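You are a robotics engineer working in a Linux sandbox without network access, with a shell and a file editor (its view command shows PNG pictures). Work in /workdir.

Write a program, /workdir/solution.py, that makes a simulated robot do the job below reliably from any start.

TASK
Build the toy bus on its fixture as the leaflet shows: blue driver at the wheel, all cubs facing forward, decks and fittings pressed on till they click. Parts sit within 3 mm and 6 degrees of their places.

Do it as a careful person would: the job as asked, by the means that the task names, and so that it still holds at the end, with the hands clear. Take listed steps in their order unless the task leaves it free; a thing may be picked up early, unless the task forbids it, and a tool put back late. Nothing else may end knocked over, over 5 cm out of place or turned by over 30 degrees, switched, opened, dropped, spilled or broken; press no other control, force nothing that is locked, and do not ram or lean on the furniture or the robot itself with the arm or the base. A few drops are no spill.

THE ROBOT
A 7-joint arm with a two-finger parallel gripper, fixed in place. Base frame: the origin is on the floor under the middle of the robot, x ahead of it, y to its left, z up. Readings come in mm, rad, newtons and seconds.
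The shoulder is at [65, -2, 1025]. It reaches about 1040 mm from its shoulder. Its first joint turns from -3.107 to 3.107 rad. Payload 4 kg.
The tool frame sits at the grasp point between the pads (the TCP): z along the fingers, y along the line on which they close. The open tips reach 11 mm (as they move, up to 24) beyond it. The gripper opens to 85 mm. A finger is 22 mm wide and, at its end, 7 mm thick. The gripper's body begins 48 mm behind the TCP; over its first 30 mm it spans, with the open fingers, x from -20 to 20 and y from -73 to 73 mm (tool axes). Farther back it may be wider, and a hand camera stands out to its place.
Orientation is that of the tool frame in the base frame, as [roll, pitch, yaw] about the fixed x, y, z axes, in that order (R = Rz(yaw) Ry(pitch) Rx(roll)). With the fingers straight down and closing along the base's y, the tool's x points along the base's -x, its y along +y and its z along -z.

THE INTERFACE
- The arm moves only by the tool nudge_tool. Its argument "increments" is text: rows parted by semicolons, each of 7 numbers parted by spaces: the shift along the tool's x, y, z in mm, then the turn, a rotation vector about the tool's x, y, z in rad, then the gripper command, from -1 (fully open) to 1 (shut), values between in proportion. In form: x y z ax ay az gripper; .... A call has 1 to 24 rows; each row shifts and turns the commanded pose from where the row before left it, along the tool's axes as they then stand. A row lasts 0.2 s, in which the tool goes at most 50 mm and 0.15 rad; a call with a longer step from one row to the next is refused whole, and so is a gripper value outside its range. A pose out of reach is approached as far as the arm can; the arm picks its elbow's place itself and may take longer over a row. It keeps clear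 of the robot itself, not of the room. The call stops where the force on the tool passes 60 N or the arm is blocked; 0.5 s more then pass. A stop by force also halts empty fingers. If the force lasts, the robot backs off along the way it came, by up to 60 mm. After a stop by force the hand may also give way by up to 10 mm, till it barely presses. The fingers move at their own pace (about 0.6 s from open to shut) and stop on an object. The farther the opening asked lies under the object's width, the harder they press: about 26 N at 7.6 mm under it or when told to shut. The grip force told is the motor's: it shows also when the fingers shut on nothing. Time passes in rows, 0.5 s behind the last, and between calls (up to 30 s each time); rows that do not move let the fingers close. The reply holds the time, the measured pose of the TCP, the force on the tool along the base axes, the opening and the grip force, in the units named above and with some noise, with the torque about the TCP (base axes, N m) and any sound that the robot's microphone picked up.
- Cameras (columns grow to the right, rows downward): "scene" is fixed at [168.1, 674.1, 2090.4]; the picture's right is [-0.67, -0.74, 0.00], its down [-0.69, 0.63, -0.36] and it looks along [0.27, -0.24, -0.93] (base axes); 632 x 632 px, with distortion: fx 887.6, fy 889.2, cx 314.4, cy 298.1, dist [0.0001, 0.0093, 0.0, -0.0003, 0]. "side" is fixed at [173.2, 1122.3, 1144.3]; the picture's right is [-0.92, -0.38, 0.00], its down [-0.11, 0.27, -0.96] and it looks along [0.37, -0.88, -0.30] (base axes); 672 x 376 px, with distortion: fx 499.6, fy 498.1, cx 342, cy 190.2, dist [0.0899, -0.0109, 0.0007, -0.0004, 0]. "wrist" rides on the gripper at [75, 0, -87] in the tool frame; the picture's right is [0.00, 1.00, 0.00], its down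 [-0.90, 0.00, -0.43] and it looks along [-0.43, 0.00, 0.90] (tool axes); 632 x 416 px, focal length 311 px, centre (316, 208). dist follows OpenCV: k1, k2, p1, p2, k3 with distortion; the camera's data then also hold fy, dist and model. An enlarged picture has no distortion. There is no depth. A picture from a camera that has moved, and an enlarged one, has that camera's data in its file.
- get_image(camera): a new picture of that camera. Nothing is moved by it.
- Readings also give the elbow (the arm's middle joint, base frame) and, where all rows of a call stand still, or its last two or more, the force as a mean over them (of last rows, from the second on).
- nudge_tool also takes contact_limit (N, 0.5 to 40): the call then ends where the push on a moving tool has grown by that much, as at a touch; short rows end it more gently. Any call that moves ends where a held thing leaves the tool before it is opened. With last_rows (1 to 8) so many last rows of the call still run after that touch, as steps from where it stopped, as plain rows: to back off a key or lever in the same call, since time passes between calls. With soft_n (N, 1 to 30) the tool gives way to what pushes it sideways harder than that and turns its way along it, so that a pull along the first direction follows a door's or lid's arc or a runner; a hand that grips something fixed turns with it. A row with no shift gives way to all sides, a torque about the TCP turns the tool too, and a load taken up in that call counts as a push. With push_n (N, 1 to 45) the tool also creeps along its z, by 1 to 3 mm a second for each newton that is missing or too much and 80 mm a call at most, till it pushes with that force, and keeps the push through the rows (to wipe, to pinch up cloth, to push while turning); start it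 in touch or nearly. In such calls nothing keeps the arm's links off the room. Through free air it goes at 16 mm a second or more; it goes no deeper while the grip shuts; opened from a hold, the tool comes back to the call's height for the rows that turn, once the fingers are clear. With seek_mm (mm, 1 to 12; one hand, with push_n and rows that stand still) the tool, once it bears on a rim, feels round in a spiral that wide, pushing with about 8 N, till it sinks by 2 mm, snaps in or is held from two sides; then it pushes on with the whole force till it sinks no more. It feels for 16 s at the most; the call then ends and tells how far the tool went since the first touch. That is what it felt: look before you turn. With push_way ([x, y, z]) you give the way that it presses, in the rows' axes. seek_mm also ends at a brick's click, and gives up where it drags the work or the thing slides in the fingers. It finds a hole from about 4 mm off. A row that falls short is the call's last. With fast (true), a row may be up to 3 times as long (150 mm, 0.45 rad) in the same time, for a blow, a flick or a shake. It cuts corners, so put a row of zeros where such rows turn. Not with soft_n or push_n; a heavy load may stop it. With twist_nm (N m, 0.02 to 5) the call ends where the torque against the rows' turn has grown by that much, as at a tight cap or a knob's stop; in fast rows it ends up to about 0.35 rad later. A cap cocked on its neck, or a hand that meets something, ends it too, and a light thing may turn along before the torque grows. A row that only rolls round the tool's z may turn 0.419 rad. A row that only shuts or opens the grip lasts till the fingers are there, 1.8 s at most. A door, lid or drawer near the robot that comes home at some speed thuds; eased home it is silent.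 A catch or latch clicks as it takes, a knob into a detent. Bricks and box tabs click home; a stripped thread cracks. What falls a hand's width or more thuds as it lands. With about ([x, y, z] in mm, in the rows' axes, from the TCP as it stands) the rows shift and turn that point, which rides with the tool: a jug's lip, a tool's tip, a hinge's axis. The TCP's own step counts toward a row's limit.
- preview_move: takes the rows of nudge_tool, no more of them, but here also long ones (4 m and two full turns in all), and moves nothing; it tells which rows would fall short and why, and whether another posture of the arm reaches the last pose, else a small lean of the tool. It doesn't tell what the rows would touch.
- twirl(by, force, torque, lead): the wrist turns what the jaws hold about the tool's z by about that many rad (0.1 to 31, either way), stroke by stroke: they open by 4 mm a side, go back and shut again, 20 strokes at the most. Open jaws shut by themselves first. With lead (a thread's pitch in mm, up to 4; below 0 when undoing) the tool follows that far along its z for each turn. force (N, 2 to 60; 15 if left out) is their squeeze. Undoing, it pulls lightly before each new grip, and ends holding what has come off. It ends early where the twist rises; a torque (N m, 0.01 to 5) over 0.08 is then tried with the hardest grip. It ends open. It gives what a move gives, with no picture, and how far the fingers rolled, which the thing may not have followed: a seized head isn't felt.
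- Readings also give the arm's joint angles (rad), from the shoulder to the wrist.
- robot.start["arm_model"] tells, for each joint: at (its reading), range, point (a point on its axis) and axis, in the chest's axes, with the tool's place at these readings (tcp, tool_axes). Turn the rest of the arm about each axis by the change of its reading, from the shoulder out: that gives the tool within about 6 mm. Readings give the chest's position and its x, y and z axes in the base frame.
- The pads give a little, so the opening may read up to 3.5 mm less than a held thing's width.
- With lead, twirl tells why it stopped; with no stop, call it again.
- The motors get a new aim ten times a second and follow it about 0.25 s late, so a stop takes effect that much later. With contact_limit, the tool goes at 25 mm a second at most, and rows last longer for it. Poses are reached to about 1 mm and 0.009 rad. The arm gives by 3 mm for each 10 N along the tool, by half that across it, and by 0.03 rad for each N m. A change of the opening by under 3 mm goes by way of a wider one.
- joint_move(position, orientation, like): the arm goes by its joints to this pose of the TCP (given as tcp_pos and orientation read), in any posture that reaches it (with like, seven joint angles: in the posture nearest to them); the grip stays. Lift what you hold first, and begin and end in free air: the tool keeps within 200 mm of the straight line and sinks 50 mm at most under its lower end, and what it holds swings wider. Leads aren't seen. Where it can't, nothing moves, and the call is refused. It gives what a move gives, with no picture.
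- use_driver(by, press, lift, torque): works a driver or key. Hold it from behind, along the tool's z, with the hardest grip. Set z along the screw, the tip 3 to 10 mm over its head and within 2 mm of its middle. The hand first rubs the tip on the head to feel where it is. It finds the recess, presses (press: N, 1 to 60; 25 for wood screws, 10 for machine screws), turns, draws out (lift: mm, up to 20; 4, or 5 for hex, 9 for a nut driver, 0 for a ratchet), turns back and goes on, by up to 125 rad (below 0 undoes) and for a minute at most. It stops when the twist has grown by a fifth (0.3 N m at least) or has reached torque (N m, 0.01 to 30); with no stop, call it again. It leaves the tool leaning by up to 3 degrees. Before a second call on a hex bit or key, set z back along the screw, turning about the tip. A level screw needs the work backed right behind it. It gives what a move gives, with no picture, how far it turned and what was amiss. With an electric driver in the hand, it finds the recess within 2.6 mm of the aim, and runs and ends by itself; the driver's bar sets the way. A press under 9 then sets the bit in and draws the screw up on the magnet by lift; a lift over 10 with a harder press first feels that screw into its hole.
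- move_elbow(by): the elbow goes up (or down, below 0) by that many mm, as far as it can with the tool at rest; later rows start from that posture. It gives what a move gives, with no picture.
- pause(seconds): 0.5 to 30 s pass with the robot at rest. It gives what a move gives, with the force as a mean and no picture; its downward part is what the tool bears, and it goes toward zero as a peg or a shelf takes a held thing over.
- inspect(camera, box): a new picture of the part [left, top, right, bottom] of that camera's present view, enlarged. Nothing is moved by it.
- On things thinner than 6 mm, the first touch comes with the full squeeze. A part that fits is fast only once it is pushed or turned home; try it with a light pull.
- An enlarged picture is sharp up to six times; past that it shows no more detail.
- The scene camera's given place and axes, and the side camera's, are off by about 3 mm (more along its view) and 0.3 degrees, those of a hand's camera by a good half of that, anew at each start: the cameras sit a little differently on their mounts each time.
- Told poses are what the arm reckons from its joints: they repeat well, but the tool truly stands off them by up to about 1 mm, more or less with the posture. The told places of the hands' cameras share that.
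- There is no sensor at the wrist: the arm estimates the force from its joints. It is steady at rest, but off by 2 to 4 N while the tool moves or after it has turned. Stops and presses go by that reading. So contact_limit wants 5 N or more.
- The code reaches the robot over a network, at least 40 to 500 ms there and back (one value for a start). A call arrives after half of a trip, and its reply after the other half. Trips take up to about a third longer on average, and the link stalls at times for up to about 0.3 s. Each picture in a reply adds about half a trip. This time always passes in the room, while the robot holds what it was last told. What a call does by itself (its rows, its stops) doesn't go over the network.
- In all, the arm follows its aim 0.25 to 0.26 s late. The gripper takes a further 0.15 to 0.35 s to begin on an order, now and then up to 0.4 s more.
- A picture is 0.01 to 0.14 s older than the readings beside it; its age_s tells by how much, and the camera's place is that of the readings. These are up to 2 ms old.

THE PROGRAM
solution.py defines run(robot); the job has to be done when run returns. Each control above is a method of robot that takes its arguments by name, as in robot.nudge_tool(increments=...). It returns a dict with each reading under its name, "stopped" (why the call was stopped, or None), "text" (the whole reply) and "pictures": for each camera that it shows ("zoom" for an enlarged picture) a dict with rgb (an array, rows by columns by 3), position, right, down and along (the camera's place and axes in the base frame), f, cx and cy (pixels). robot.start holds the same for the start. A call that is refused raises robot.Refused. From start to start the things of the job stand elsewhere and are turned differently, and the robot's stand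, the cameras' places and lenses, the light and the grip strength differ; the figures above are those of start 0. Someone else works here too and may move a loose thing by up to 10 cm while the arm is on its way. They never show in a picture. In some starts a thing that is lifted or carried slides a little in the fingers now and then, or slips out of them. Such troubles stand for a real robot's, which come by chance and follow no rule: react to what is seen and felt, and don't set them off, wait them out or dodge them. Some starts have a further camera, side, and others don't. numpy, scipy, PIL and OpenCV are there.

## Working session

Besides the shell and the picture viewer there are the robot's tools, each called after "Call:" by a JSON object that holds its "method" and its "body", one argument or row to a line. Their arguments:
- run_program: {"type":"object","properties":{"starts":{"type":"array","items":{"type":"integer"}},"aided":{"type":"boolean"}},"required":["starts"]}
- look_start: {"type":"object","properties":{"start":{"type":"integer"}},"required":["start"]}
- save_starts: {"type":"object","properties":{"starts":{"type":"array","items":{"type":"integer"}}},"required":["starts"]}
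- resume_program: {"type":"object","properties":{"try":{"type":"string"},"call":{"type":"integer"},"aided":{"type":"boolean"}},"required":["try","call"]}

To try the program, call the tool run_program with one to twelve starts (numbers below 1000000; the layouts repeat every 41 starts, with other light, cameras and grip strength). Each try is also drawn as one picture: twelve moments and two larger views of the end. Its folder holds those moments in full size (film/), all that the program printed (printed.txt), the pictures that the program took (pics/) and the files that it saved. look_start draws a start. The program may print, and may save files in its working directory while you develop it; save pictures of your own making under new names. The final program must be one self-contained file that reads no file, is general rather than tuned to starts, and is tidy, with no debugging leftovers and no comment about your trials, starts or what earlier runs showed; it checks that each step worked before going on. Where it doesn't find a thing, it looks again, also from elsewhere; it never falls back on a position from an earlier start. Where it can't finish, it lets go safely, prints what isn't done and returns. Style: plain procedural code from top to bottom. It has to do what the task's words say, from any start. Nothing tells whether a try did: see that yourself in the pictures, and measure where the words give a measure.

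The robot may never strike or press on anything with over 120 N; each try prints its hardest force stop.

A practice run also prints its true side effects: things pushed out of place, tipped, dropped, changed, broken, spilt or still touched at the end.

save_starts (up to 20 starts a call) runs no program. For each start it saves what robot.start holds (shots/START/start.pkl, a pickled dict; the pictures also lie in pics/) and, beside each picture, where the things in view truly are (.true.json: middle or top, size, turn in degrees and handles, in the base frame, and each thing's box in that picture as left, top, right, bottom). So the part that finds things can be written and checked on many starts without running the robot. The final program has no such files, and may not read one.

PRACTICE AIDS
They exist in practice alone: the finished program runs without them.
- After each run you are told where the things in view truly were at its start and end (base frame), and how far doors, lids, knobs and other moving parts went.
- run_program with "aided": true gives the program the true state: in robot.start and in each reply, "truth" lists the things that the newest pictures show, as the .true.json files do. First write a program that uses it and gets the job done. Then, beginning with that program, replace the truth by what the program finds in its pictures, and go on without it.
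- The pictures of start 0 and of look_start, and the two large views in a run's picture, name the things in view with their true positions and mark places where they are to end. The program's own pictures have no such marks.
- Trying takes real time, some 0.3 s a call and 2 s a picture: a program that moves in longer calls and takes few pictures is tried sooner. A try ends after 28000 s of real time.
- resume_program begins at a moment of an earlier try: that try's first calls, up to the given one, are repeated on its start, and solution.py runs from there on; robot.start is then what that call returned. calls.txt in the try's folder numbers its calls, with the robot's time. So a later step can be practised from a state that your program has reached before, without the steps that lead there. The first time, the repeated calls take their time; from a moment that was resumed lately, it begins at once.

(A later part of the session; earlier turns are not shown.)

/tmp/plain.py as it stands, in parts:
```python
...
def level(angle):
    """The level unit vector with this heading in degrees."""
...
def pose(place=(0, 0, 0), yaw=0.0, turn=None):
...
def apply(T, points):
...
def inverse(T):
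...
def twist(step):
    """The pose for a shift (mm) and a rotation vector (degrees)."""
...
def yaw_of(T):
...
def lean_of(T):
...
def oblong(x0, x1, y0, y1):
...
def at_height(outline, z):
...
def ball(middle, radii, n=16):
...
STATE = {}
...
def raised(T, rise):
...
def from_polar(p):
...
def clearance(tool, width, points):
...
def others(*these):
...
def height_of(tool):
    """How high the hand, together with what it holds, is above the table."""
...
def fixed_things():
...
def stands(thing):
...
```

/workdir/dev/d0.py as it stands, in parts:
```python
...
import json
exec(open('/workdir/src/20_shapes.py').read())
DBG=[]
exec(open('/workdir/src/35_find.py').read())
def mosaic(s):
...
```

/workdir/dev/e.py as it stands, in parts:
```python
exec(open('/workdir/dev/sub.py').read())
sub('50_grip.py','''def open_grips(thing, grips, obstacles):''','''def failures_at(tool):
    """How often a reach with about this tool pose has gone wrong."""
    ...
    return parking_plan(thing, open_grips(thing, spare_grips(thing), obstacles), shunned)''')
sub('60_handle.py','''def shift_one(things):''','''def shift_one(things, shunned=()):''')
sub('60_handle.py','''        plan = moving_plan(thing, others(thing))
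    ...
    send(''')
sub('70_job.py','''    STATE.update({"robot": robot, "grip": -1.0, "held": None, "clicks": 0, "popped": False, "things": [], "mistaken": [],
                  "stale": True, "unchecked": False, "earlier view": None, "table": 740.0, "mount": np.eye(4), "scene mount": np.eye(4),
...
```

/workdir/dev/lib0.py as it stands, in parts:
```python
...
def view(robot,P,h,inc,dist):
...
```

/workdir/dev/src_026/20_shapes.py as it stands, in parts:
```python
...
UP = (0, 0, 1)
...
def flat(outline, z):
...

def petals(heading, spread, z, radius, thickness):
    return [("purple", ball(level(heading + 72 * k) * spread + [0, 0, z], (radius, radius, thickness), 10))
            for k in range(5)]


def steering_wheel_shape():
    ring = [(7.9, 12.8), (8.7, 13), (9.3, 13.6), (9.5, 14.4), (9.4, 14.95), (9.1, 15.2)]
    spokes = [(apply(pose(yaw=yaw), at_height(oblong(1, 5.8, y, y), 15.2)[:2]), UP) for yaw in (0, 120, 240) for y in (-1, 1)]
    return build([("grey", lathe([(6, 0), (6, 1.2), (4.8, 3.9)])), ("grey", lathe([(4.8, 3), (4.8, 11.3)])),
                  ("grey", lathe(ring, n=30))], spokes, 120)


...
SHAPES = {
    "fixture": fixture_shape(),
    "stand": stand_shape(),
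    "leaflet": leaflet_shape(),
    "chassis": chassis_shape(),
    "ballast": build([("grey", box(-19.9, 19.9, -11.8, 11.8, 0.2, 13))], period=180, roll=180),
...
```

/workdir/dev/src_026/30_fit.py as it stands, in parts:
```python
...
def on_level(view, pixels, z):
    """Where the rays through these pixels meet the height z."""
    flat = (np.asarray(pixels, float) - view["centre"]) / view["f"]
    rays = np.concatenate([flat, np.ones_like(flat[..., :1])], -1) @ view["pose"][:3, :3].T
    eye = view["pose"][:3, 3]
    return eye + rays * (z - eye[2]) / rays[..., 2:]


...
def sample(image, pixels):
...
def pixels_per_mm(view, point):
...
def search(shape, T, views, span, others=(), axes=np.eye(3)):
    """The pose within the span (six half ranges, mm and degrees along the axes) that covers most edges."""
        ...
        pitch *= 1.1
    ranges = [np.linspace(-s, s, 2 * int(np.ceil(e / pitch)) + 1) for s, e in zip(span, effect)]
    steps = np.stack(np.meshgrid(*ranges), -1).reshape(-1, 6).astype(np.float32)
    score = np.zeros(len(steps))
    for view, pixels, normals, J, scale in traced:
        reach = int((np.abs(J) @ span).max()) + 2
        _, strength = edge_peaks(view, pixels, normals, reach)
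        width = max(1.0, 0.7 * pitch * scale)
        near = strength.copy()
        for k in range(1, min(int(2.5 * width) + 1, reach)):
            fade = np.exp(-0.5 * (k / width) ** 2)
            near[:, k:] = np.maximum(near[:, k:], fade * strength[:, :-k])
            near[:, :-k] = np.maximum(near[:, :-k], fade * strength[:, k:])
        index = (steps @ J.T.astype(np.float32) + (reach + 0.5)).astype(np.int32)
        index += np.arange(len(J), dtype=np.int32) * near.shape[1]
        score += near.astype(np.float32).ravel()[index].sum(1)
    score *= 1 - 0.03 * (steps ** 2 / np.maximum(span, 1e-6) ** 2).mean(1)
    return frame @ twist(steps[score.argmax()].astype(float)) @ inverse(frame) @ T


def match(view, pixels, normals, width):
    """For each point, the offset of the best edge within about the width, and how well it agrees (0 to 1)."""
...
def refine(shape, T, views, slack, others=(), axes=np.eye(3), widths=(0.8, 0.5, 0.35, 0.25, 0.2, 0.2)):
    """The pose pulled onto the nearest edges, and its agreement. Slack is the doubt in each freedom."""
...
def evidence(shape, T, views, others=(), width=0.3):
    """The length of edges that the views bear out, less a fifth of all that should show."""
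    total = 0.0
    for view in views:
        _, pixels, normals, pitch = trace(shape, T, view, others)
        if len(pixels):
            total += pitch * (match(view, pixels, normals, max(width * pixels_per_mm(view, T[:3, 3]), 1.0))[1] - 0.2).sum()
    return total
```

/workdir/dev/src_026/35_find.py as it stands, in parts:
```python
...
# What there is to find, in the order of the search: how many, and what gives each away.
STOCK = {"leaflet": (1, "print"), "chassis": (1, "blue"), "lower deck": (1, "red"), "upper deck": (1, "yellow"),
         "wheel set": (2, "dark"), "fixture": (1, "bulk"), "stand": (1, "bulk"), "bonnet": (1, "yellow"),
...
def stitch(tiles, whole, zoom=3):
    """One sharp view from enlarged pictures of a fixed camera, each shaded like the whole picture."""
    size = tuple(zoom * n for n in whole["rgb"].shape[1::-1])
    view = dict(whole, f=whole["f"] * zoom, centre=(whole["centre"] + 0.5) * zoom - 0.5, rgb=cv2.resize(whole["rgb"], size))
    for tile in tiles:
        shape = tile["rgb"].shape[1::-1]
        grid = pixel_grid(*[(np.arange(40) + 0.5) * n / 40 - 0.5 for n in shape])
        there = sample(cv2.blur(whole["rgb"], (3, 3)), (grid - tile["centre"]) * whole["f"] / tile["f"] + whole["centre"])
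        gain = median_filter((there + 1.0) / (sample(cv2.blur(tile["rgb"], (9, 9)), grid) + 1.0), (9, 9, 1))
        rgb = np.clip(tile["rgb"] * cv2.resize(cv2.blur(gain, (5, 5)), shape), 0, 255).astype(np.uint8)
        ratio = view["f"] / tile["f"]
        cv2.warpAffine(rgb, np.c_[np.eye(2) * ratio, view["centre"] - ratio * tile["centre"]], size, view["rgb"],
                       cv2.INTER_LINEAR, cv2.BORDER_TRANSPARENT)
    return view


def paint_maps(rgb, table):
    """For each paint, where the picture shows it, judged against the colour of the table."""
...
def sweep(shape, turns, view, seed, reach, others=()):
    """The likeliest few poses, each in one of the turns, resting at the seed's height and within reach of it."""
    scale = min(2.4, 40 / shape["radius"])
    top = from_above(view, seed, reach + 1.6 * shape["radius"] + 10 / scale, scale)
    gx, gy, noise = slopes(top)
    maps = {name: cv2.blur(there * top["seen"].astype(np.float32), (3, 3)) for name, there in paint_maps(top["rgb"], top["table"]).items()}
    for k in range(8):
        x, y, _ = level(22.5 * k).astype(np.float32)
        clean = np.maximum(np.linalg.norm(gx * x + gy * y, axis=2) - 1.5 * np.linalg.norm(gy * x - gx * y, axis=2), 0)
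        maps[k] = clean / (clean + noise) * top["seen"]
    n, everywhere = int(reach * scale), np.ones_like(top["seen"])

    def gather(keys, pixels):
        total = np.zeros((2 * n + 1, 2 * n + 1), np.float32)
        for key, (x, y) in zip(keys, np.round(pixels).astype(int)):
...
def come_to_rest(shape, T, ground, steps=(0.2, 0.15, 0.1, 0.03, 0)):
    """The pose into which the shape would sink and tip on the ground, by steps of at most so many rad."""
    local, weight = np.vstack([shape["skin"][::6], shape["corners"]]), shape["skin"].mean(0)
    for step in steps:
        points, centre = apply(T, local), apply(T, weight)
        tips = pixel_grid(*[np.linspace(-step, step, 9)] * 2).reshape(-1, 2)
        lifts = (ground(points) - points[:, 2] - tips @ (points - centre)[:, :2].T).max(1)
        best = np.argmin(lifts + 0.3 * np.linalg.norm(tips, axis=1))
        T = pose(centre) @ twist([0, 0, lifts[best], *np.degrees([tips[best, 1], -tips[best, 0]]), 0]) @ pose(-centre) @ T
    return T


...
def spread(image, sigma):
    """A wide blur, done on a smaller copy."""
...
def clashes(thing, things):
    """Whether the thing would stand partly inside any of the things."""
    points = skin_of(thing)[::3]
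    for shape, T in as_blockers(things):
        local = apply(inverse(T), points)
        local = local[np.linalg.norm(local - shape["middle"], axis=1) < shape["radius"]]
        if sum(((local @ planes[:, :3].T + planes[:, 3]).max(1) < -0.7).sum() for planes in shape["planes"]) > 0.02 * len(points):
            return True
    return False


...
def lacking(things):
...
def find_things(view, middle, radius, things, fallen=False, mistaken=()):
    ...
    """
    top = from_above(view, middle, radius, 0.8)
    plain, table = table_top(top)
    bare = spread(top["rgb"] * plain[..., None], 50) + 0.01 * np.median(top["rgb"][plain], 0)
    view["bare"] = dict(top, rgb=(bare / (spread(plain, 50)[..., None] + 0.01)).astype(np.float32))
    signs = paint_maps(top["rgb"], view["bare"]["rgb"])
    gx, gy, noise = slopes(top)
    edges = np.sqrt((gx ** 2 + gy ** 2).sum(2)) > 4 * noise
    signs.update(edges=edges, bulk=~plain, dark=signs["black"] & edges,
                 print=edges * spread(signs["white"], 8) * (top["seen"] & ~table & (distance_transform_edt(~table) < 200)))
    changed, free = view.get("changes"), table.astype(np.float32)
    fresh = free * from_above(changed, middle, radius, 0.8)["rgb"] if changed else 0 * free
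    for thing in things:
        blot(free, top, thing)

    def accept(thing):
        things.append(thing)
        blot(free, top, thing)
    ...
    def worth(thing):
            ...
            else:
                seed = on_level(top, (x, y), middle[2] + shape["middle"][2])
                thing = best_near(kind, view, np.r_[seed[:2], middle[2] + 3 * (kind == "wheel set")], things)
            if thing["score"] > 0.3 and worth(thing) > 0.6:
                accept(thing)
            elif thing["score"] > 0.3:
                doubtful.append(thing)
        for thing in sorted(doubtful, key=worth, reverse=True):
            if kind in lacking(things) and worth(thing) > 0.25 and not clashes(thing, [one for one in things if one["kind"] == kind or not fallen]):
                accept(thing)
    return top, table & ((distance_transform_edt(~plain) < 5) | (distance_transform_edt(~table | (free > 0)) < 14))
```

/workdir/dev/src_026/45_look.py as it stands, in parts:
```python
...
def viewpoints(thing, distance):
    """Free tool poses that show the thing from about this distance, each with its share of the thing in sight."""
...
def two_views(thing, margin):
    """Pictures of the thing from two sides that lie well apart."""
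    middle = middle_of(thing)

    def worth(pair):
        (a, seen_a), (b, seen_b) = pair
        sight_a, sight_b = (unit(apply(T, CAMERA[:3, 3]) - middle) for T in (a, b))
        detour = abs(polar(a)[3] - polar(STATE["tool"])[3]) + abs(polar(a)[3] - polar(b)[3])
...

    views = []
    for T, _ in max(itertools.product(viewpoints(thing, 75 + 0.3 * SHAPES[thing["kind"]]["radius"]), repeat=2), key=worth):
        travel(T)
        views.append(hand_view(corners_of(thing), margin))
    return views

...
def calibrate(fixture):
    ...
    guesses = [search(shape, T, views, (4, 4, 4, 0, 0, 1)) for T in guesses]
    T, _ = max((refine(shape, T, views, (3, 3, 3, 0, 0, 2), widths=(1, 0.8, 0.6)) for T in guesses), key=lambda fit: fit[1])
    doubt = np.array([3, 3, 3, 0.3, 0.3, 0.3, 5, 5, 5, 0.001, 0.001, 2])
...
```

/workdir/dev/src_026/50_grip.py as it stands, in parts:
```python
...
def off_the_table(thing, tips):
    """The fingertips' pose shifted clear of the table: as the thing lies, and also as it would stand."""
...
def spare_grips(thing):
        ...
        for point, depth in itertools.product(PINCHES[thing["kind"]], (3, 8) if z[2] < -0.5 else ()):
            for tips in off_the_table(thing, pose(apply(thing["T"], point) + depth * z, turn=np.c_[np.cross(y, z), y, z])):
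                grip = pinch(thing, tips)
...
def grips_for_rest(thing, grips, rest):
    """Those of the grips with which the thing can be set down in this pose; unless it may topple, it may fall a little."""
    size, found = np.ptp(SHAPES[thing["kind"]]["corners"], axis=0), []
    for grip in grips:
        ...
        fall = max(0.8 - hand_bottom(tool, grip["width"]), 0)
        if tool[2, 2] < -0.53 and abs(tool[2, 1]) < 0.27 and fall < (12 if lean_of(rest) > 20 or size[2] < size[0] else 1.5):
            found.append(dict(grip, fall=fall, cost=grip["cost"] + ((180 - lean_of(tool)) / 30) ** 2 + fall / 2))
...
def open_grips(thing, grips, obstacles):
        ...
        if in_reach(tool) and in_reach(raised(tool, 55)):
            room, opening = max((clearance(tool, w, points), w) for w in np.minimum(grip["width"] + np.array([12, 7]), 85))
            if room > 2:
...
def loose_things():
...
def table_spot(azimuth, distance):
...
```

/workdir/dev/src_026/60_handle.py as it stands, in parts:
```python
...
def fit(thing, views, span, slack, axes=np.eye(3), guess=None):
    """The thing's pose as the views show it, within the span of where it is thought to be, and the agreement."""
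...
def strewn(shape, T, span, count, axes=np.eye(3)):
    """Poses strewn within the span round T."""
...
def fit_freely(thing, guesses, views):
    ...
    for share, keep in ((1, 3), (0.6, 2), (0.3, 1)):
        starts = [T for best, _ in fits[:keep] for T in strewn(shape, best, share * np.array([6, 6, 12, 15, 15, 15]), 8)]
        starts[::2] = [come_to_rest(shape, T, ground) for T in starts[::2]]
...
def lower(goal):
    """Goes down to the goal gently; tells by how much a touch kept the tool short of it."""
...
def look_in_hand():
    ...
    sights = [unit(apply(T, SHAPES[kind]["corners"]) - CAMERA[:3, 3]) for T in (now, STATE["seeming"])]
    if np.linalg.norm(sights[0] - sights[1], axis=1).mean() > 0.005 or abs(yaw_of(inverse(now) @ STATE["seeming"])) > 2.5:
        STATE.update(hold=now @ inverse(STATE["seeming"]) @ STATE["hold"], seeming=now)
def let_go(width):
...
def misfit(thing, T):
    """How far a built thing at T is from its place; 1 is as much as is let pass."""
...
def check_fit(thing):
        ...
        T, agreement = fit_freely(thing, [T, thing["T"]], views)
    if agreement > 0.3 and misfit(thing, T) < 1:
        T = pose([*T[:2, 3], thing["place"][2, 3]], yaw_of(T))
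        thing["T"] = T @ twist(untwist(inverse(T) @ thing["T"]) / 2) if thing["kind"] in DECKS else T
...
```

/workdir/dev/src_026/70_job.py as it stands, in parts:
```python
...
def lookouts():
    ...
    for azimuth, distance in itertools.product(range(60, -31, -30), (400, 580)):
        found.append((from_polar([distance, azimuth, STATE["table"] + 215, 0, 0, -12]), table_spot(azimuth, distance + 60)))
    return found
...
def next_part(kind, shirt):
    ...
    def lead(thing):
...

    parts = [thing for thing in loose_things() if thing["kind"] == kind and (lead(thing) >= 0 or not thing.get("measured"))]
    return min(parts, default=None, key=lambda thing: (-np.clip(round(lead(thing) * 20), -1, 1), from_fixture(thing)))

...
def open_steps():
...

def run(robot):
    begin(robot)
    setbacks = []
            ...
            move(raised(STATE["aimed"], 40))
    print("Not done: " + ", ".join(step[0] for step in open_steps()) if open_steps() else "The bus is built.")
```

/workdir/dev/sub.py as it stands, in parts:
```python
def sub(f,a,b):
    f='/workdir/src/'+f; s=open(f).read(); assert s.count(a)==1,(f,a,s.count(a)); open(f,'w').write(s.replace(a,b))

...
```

View /workdir/dev/m1.png

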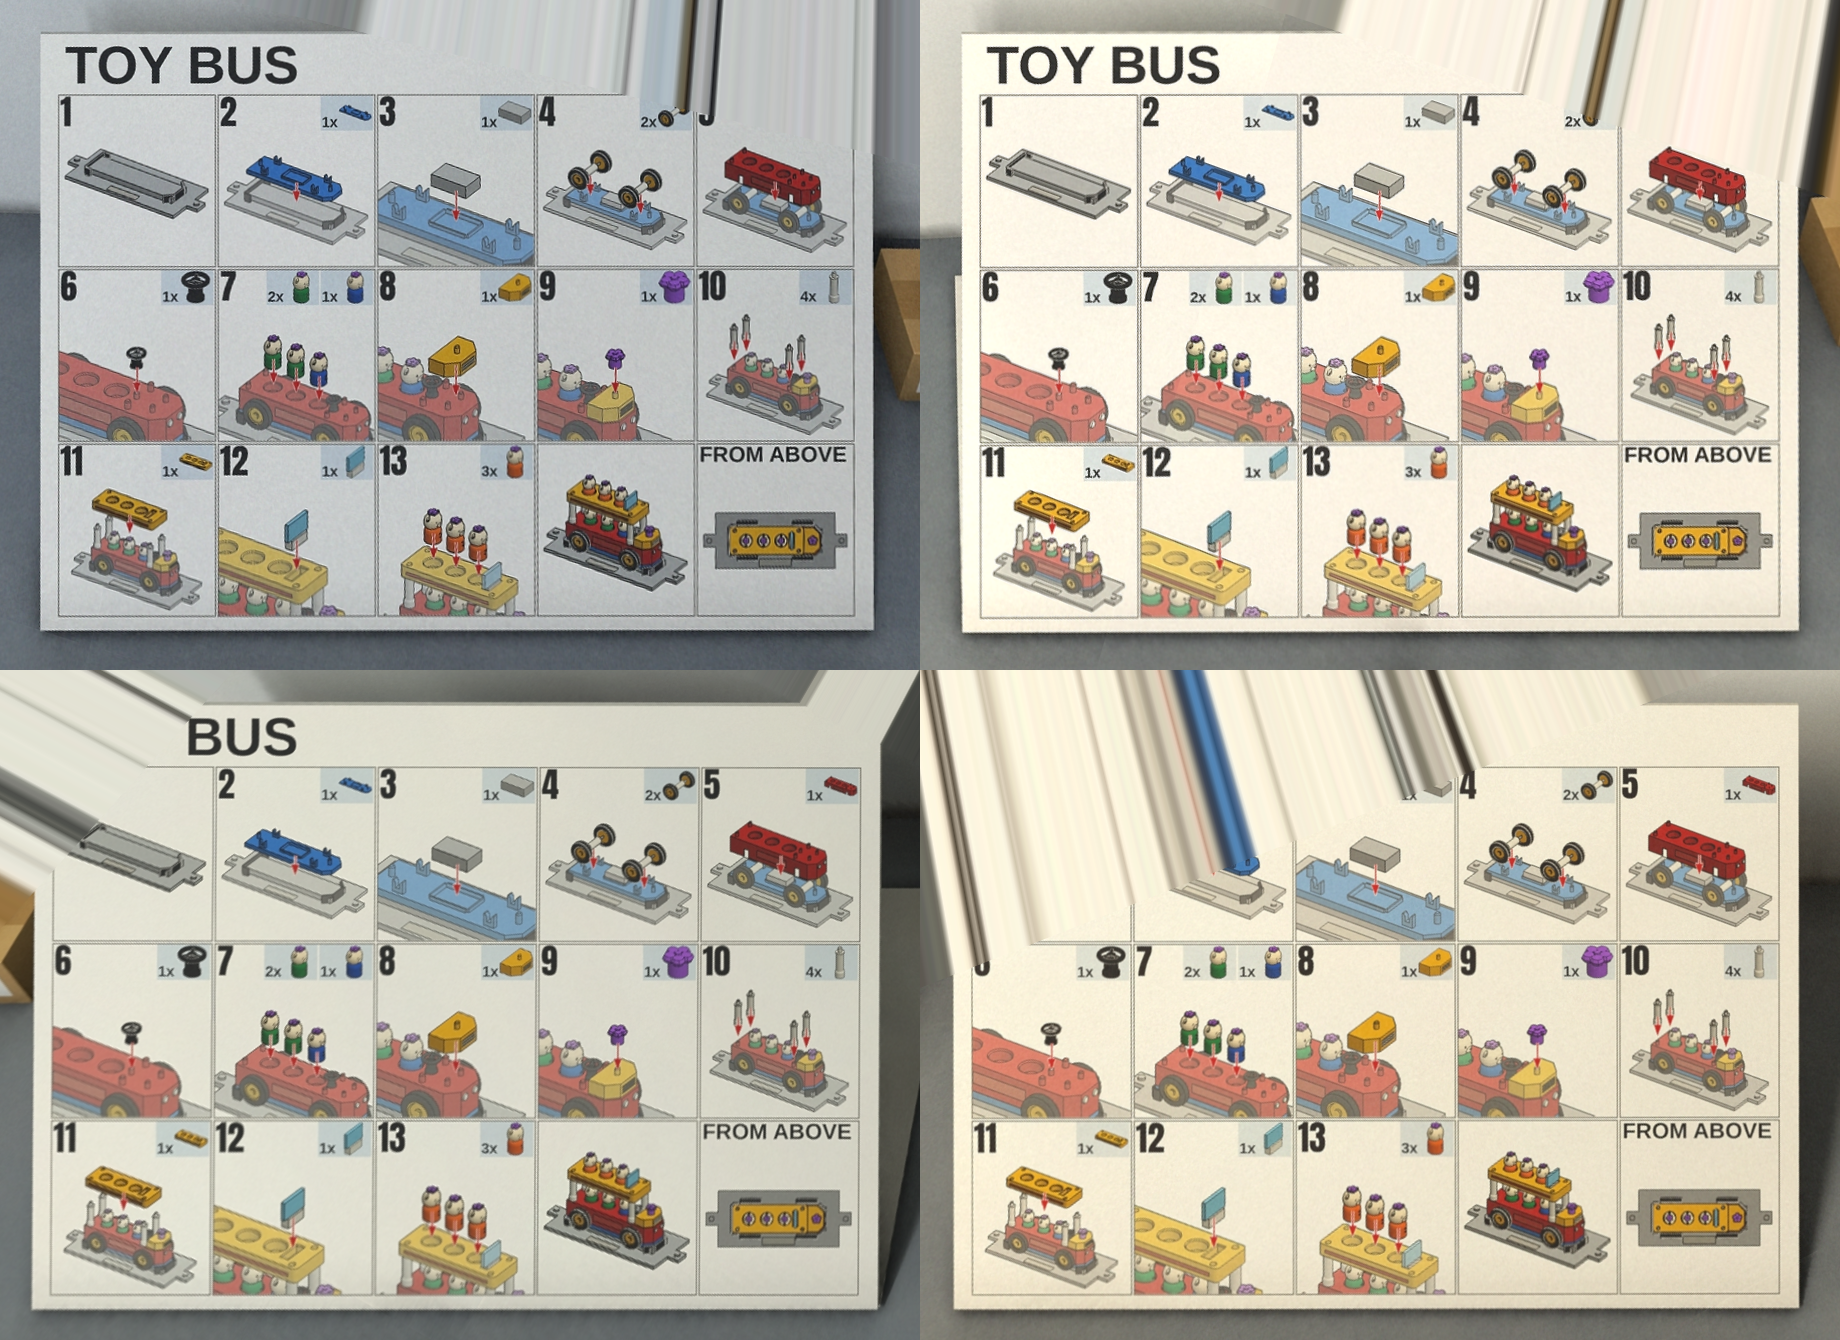

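```bash
cd /workdir && cat dev/sub.py && python3 - <<'E'
exec(open('/workdir/dev/sub.py').read())
import re
S='/workdir/src/'
def sub(f,old,new):
    s=open(S+f).read(); assert s.count(old)==1,(f,old,s.count(old)); open(S+f,'w').write(s.replace(old,new))
sub('20_shapes.py','''def petals(heading, spread, z, radius, thickness):
    return [("purple", ball(level(heading + 72 * k) * spread + [0, 0, z]''','''def petals(heading, offset, z, radius, thickness):
    return [("purple", ball(level(heading + 72 * k) * offset + [0, 0, z]''')
sub('20_shapes.py','''    spokes = [(apply(pose(yaw=yaw), at_height(oblong(1, 5.8, y, y), 15.2)[:2]), UP) for yaw in (0, 120, 240) for y in (-1, 1)]''',
'''    spokes = [(apply(pose(yaw=yaw), [[1, y, 15.2], [5.8, y, 15.2]]), UP) for yaw in (0, 120, 240) for y in (-1, 1)]''')
sub('30_fit.py','''    flat = (np.asarray(pixels, float) - view["centre"]) / view["f"]
    rays = np.concatenate([flat, np.ones_like(flat[..., :1])], -1)''','''    slant = (np.asarray(pixels, float) - view["centre"]) / view["f"]
    rays = np.concatenate([slant, np.ones_like(slant[..., :1])], -1)''')
sub('30_fit.py','''            total += pitch * (match(view, pixels, normals, max(width * pixels_per_mm(view, T[:3, 3]), 1.0))[1] - 0.2).sum()''',
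'''            _, weight = match(view, pixels, normals, max(width * pixels_per_mm(view, T[:3, 3]), 1.0))
            total += pitch * (weight - 0.2).sum()''')
sub('30_fit.py','''        near = strength.copy()''','''        smear = strength.copy()''')
sub('30_fit.py','''            near[:, k:] = np.maximum(near[:, k:], fade * strength[:, :-k])
            near[:, :-k] = np.maximum(near[:, :-k], fade * strength[:, k:])''','''            smear[:, k:] = np.maximum(smear[:, k:], fade * strength[:, :-k])
            smear[:, :-k] = np.maximum(smear[:, :-k], fade * strength[:, k:])''')
sub('30_fit.py','* near.shape[1]','* smear.shape[1]')
sub('30_fit.py','score += near.astype','score += smear.astype')
for f in ('30_fit.py','35_find.py'):
    s=open(S+f).read()
    s=re.sub(r'(?<=[ *])others(?=[=,)])','near',s); open(S+f,'w').write(s)
sub('35_find.py','''    view = dict(whole, f=whole["f"] * zoom, centre=(whole["centre"] + 0.5) * zoom - 0.5, rgb=cv2.resize(whole["rgb"], size))''',
'''    view = dict(whole, f=whole["f"] * zoom, centre=(whole["centre"] + 0.5) * zoom - 0.5)
    view["rgb"], soft = cv2.resize(whole["rgb"], size), cv2.blur(whole["rgb"], (3, 3))''')
sub('35_find.py','''sample(cv2.blur(whole["rgb"], (3, 3)), (grid''','''sample(soft, (grid''')
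sub('35_find.py','''    maps = {name: cv2.blur(there * top["seen"].astype(np.float32), (3, 3)) for name, there in paint_maps(top["rgb"], top["table"]).items()}''',
'''    maps = {name: cv2.blur(there * top["seen"].astype(np.float32), (3, 3))
            for name, there in paint_maps(top["rgb"], top["table"]).items()}''')
sub('35_find.py','''        T = pose(centre) @ twist([0, 0, lifts[best], *np.degrees([tips[best, 1], -tips[best, 0]]), 0]) @ pose(-centre) @ T''',
'''        sink = twist([0, 0, lifts[best], *np.degrees([tips[best, 1], -tips[best, 0]]), 0])
        T = pose(centre) @ sink @ pose(-centre) @ T''')
sub('35_find.py','''    T, agreement = refine(shape, T, [top], (5, 5, 0, 0, 0, 8), near, widths=np.geomspace(0.8, 0.4, 4) * max(1, doubt / 4))''',
'''    widths = np.geomspace(0.8, 0.4, 4) * max(1, doubt / 4)
    T, agreement = refine(shape, T, [top], (5, 5, 0, 0, 0, 8), near, widths=widths)''')
sub('35_find.py','''        if sum(((local @ planes[:, :3].T + planes[:, 3]).max(1) < -0.7).sum() for planes in shape["planes"]) > 0.02 * len(points):''',
'''        within = sum(((local @ planes[:, :3].T + planes[:, 3]).max(1) < -0.7).sum() for planes in shape["planes"])
        if within > 0.02 * len(points):''')
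sub('35_find.py','''    signs.update(edges=edges, bulk=~plain, dark=signs["black"] & edges,
                 print=edges * spread(signs["white"], 8) * (top["seen"] & ~table & (distance_transform_edt(~table) < 200)))''',
'''    beyond = top["seen"] & ~table & (distance_transform_edt(~table) < 200)
    signs.update(edges=edges, bulk=~plain, dark=signs["black"] & edges,
                 lettering=edges * spread(signs["white"], 8) * beyond)''')
sub('35_find.py','''STOCK = {"leaflet": (1, "print"), "chassis": (1, "blue"), "lower deck": (1, "red"), "upper deck": (1, "yellow"),''','''STOCK = {"leaflet": (1, "lettering"), "chassis": (1, "blue"), "lower deck": (1, "red"), "upper deck": (1, "yellow"),''')
sub('35_find.py','''            if kind in lacking(things) and worth(thing) > 0.25 and not clashes(thing, [one for one in things if one["kind"] == kind or not fallen]):''',
'''            rivals = [one for one in things if one["kind"] == kind or not fallen]
            if kind in lacking(things) and worth(thing) > 0.25 and not clashes(thing, rivals):''')
sub('45_look.py','''    views = []
    for T, _ in max(itertools.product(viewpoints(thing, 75 + 0.3 * SHAPES[thing["kind"]]["radius"]), repeat=2), key=worth):''',
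'''    views, places = [], viewpoints(thing, 75 + 0.3 * SHAPES[thing["kind"]]["radius"])
    for T, _ in max(itertools.product(places, repeat=2), key=worth):''')
sub('45_look.py','''    T, _ = max((refine(shape, T, views, (3, 3, 3, 0, 0, 2), widths=(1, 0.8, 0.6)) for T in guesses), key=lambda fit: fit[1])''',
'''    fits = [refine(shape, T, views, (3, 3, 3, 0, 0, 2), widths=(1, 0.8, 0.6)) for T in guesses]
    T, _ = max(fits, key=lambda pair: pair[1])''')
sub('50_grip.py','''            for tips in off_the_table(thing, pose(apply(thing["T"], point) + depth * z, turn=np.c_[np.cross(y, z), y, z])):''',
'''            wanted = pose(apply(thing["T"], point) + depth * z, turn=np.c_[np.cross(y, z), y, z])
            for tips in off_the_table(thing, wanted):''')
sub('50_grip.py','''    """Those of the grips with which the thing can be set down in this pose; unless it may topple, it may fall a little."""
    size, found = np.ptp(SHAPES[thing["kind"]]["corners"], axis=0), []''','''    """The grips with which the thing can be set down in this pose; one that can't topple may fall a little."""
    size, found = np.ptp(SHAPES[thing["kind"]]["corners"], axis=0), []
    steady = lean_of(rest) > 20 or size[2] < size[0]''')
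sub('50_grip.py','fall < (12 if lean_of(rest) > 20 or size[2] < size[0] else 1.5)','fall < (12 if steady else 1.5)')
sub('50_grip.py','''            room, opening = max((clearance(tool, w, points), w) for w in np.minimum(grip["width"] + np.array([12, 7]), 85))''',
'''            openings = [min(grip["width"] + slack, 85) for slack in (12, 7)]
            room, opening = max((clearance(tool, opening, points), opening) for opening in openings)''')
sub('60_handle.py','''        starts = [T for best, _ in fits[:keep] for T in strewn(shape, best, share * np.array([6, 6, 12, 15, 15, 15]), 8)]''',
'''        scatter = share * np.array([6, 6, 12, 15, 15, 15])
        starts = [T for best, _ in fits[:keep] for T in strewn(shape, best, scatter, 8)]''')
sub('60_handle.py','''    if np.linalg.norm(sights[0] - sights[1], axis=1).mean() > 0.005 or abs(yaw_of(inverse(now) @ STATE["seeming"])) > 2.5:''',
'''    shifted = np.linalg.norm(sights[0] - sights[1], axis=1).mean() > 0.005
    if shifted or abs(yaw_of(inverse(now) @ STATE["seeming"])) > 2.5:''')
sub('70_job.py','''        found.append((from_polar([distance, azimuth, STATE["table"] + 215, 0, 0, -12]), table_spot(azimuth, distance + 60)))''',
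'''        tool = from_polar([distance, azimuth, STATE["table"] + 215, 0, 0, -12])
        found.append((tool, table_spot(azimuth, distance + 60)))''')
sub('70_job.py','''    parts = [thing for thing in loose_things() if thing["kind"] == kind and (lead(thing) >= 0 or not thing.get("measured"))]''',
'''    parts = [thing for thing in loose_things()
             if thing["kind"] == kind and (lead(thing) >= 0 or not thing.get("measured"))]''')
E
for f in src/*.py; do awk -v f=$f 'length>120 {print f":"NR": "length}' $f; done; grep -n others src/30_fit.py src/35_find.py; grep -n "near" src/30_fit.py src/35_find.py | cut -c1-150; grep -h "check_fit" runs/026_*/log.txt runs/024_*/log.txt runs/019_*/log.txt | grep -v FREE | python3 -c "
import sys,re,numpy as np,collections
D=collections.defaultdict(list)
for l in sys.stdin:
    m=re.search(r'check_fit (.*) a=([\d.]+) d= \[(.*)\]',l)
    if m: D[m[1]].append([float(m[2])]+[float(x) for x in m[3].split()])
per={'pillar':1,'flower':72,'steering wheel':120,'ballast':180,'wheel set':180,'windscreen':180}
for k,v in D.items():
    v=np.array(v); p=per.get(k,360); v[:,6]=(v[:,6]+p/2)%p-p/2
    mis=(np.abs(v[:,1:])/[2,2,2.8,4.5,4.5,3.5]).max(1)
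    print(k,len(v),'a min %.2f'%v[:,0].min(),'mis>1',(mis>1).sum(),'max',np.abs(v[:,1:]).max(0).round(1),'p95',np.percentile(np.abs(v[:,1:]),95,axis=0).round(1))
"
```

```text
def sub(f,a,b):
    f='/workdir/src/'+f; s=open(f).read(); assert s.count(a)==1,(f,a,s.count(a)); open(f,'w').write(s.replace(a,b))

def cut(f,start,end,new):
    f='/workdir/src/'+f; s=open(f).read(); assert s.count(start)==1,(f,start); a=s.index(start); b=s.index(end,a+1) if end else len(s); open(f,'w').write(s[:a]+new+s[b:])
src/30_fit.py:42:    """Offsets (pixels along the normals) and strengths (0 to 1) of the picture's edges near these points."""
src/30_fit.py:58:def trace(shape, T, view, near=(), count=400):
src/30_fit.py:69:    keep[keep] = ~hidden(points[keep], eye, [(shape, T), *near, *view["blockers"]])
src/30_fit.py:88:def search(shape, T, views, span, near=(), axes=np.eye(3)):
src/30_fit.py:93:        points, pixels, normals, _ = trace(shape, T, view, near, 260)
src/30_fit.py:130:def refine(shape, T, views, slack, near=(), axes=np.eye(3), widths=(0.8, 0.5, 0.35, 0.25, 0.2, 0.2)):
src/30_fit.py:131:    """The pose pulled onto the nearest edges, and its agreement. Slack is the doubt in each freedom."""
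src/30_fit.py:137:            points, pixels, normals, _ = trace(shape, T, view, near)
src/30_fit.py:155:def evidence(shape, T, views, near=(), width=0.3):
src/30_fit.py:159:        _, pixels, normals, pitch = trace(shape, T, view, near)
src/35_find.py:69:def paint_samples(shape, T, view, near=()):
src/35_find.py:77:    keep[keep] = ~hidden(eye + (points[keep] - eye) * depth[keep, None], eye, [*near, *view["blockers"]])
src/35_find.py:87:def sweep(shape, turns, view, seed, reach, near=()):
src/35_find.py:110:        _, pixels, normals, _ = trace(shape, T, dict(top, seen=everywhere), near, 140)
src/35_find.py:114:                  for name, there in paint_samples(shape, T, top, near).items()]
src/35_find.py:180:def judge(shape, T, view, near=()):
src/35_find.py:185:    T = search(shape, T, [top], (doubt, doubt, 0, 0, 0, 4 if shape["period"] else 0), near)
src/35_find.py:187:    T, agreement = refine(shape, T, [top], (5, 5, 0, 0, 0, 8), near, widths=widths)
src/35_find.py:189:    shares = [paint_share(maps[name], there) for name, there in paint_samples(shape, T, top, near).items()]
src/35_find.py:193:def shirt_votes(T, view, near=()):
src/35_find.py:195:    there = paint_samples(SHAPES["cub"], T, view, near).get("shirt", np.zeros((0, 2)))
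src/35_find.py:259:def best_near(kind, view, seed, things, rest=np.eye(3), ground=None):
src/35_find.py:260:    """The best fitting thing of this kind near the seed that rests in this way; with a ground, also on other things."""
src/35_find.py:263:    near = as_blockers(thing for thing in things if np.linalg.norm(thing["T"][:3, 3] - seed) < 200)
src/35_find.py:268:    guesses = sweep(shape, turns, view, seed, min(0.8 * shape["radius"] + 6, 80), near if kind == "stand" else ())
src/35_find.py:269:    judged = sorted((judge(shape, T, view, near) for T in guesses), key=lambda pair: -pair[1])
src/35_find.py:271:        judged.append(judge(shape, turned(shape, judged[0][0], 180), view, near))
src/35_find.py:278:            T, score = judge(shape, come_to_rest(shape, T, ground), view, near)
src/35_find.py:303:        thing = best_near(kind, view, seed, things, rest, ground if changed else None)
src/35_find.py:318:    """Adds to the things those of the stock that are lacking and show in the view, near this middle of the table.
src/35_find.py:368:                thing = best_near(kind, view, np.r_[seed[:2], middle[2] + 3 * (kind == "wheel set")], things)
chassis 72 a min 0.49 mis>1 0 max [0.6 0.7 1.2 0.4 2.1 0.4] p95 [0.5 0.5 0.9 0.3 1.4 0.3]
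ballast 35 a min 0.56 mis>1 0 max [1.  0.8 0.7 1.7 3.2 0.7] p95 [0.8 0.7 0.7 1.6 2.1 0.4]
wheel set 68 a min 0.55 mis>1 0 max [1.5 0.7 0.8 1.6 0.4 0.7] p95 [1.  0.6 0.7 1.5 0.2 0.5]
lower deck 75 a min 0.46 mis>1 0 max [0.6 1.1 1.9 1.1 3.  0.7] p95 [0.5 0.8 1.7 0.9 1.8 0.4]
steering wheel 34 a min 0.66 mis>1 0 max [0.5 0.6 1.3 0.4 0.8 3.2] p95 [0.5 0.4 1.1 0.3 0.6 1.2]
cub 210 a min 0.50 mis>1 1 max [1.2 0.9 1.3 0.9 0.6 4.2] p95 [0.9 0.7 1.1 0.6 0.3 1.4]
bonnet 34 a min 0.50 mis>1 0 max [0.9 0.6 0.9 2.2 2.  0.9] p95 [0.6 0.5 0.7 1.7 1.9 0.8]
flower 34 a min 0.54 mis>1 0 max [0.7 0.8 1.2 0.8 0.9 2.5] p95 [0.5 0.7 0.7 0.7 0.6 1.8]
pillar 136 a min 0.47 mis>1 0 max [0.9 0.5 1.4 0.3 0.3 0.5] p95 [0.7 0.4 1.2 0.2 0.2 0.5]
upper deck 65 a min 0.61 mis>1 0 max [0.7 0.6 1.  0.4 1.1 0.5] p95 [0.5 0.5 0.7 0.4 0.6 0.4]
windscreen 31 a min 0.66 mis>1 0 max [0.7 0.9 1.  0.3 0.4 0.5] p95 [0.6 0.6 0.7 0.2 0.3 0.5]
```

```bash
cd /workdir && python3 - <<'E'
exec(open('/workdir/dev/sub.py').read())
sub('60_handle.py','''    if agreement > 0.3 and misfit(thing, T) < 1:
        T = pose(''','''    thing["sits right"] = agreement > 0.3 and misfit(thing, T) < 1
    if thing["sits right"]:
        T = pose(''')
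sub('70_job.py','''def run(robot):
''','''def finish():
    """Lowers what the hand may still hold till it rests, lets it go, and tells how the job stands."""
    if STATE["held"]:
        lower(raised(STATE["aimed"], -height_of(STATE["aimed"])))
        let_go(STATE["width"] + 7)
    undone = [step[0] for step in open_steps()]
    undone += [thing["kind"] + " (sits wrong)" for thing in fixed_things() if not thing.get("sits right", True)]
    undone += ["the last check"] * STATE["unchecked"]
    print("Not done: " + ", ".join(undone) if undone else "The bus is built.")


def run(robot):
''')
sub('70_job.py','''    print("Not done: " + ", ".join(step[0] for step in open_steps()) if open_steps() else "The bus is built.")''','''    finish()''')
E
tail -50 src/70_job.py; dev/mk.sh dev/dbg.py
```

```text
def unwind():
    """Lifts the hand well clear and brings the joints to the posture in which the arm works, with the elbow up."""
    STATE["wound up"] = False
    move(*cruising(STATE["aimed"], 260, 500))
    azimuth = polar(STATE["tool"])[1]
    goal = from_polar([400, azimuth, STATE["shoulder"][2] + 30, 0, 0, 0])
    if height_of(STATE["tool"]) > 200:
        note(STATE["robot"].joint_move(position=goal[:3, 3].tolist(),
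                                       orientation=Rotation.from_matrix(goal[:3, :3]).as_euler("xyz").tolist(),
                                       like=[float(np.radians(azimuth)), 0.3, 0, 1.5, 0, 1.3, 0]))
        STATE["aimed"] = STATE["tool"]


def finish():
    """Lowers what the hand may still hold till it rests, lets it go, and tells how the job stands."""
    if STATE["held"]:
        lower(raised(STATE["aimed"], -height_of(STATE["aimed"])))
        let_go(STATE["width"] + 7)
    undone = [step[0] for step in open_steps()]
    undone += [thing["kind"] + " (sits wrong)" for thing in fixed_things() if not thing.get("sits right", True)]
    undone += ["the last check"] * STATE["unchecked"]
    print("Not done: " + ", ".join(undone) if undone else "The bus is built.")


def run(robot):
    begin(robot)
    setbacks = []
    for turn in range(300):
        hopeless = turn > 290 or any(setbacks.count(setback) > 5 for setback in setbacks)
        try:
            if STATE["wound up"]:
                unwind()
            elif STATE["held"]:
                recover()
            elif hopeless or not (open_steps() or STATE["unchecked"]):
                park(ASIDE)
                break
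            elif STATE["stale"]:
                take_stock()
            elif open_steps():
                advance(open_steps()[0])
            else:
                check_bus()
        except (Setback, robot.Refused) as setback:
            print("Setback:", setback)
            setbacks.append((len(open_steps()), str(setback)))
            if setbacks.count(setbacks[-1]) > 8:
                break
            move(raised(STATE["aimed"], 40))
    finish()
```

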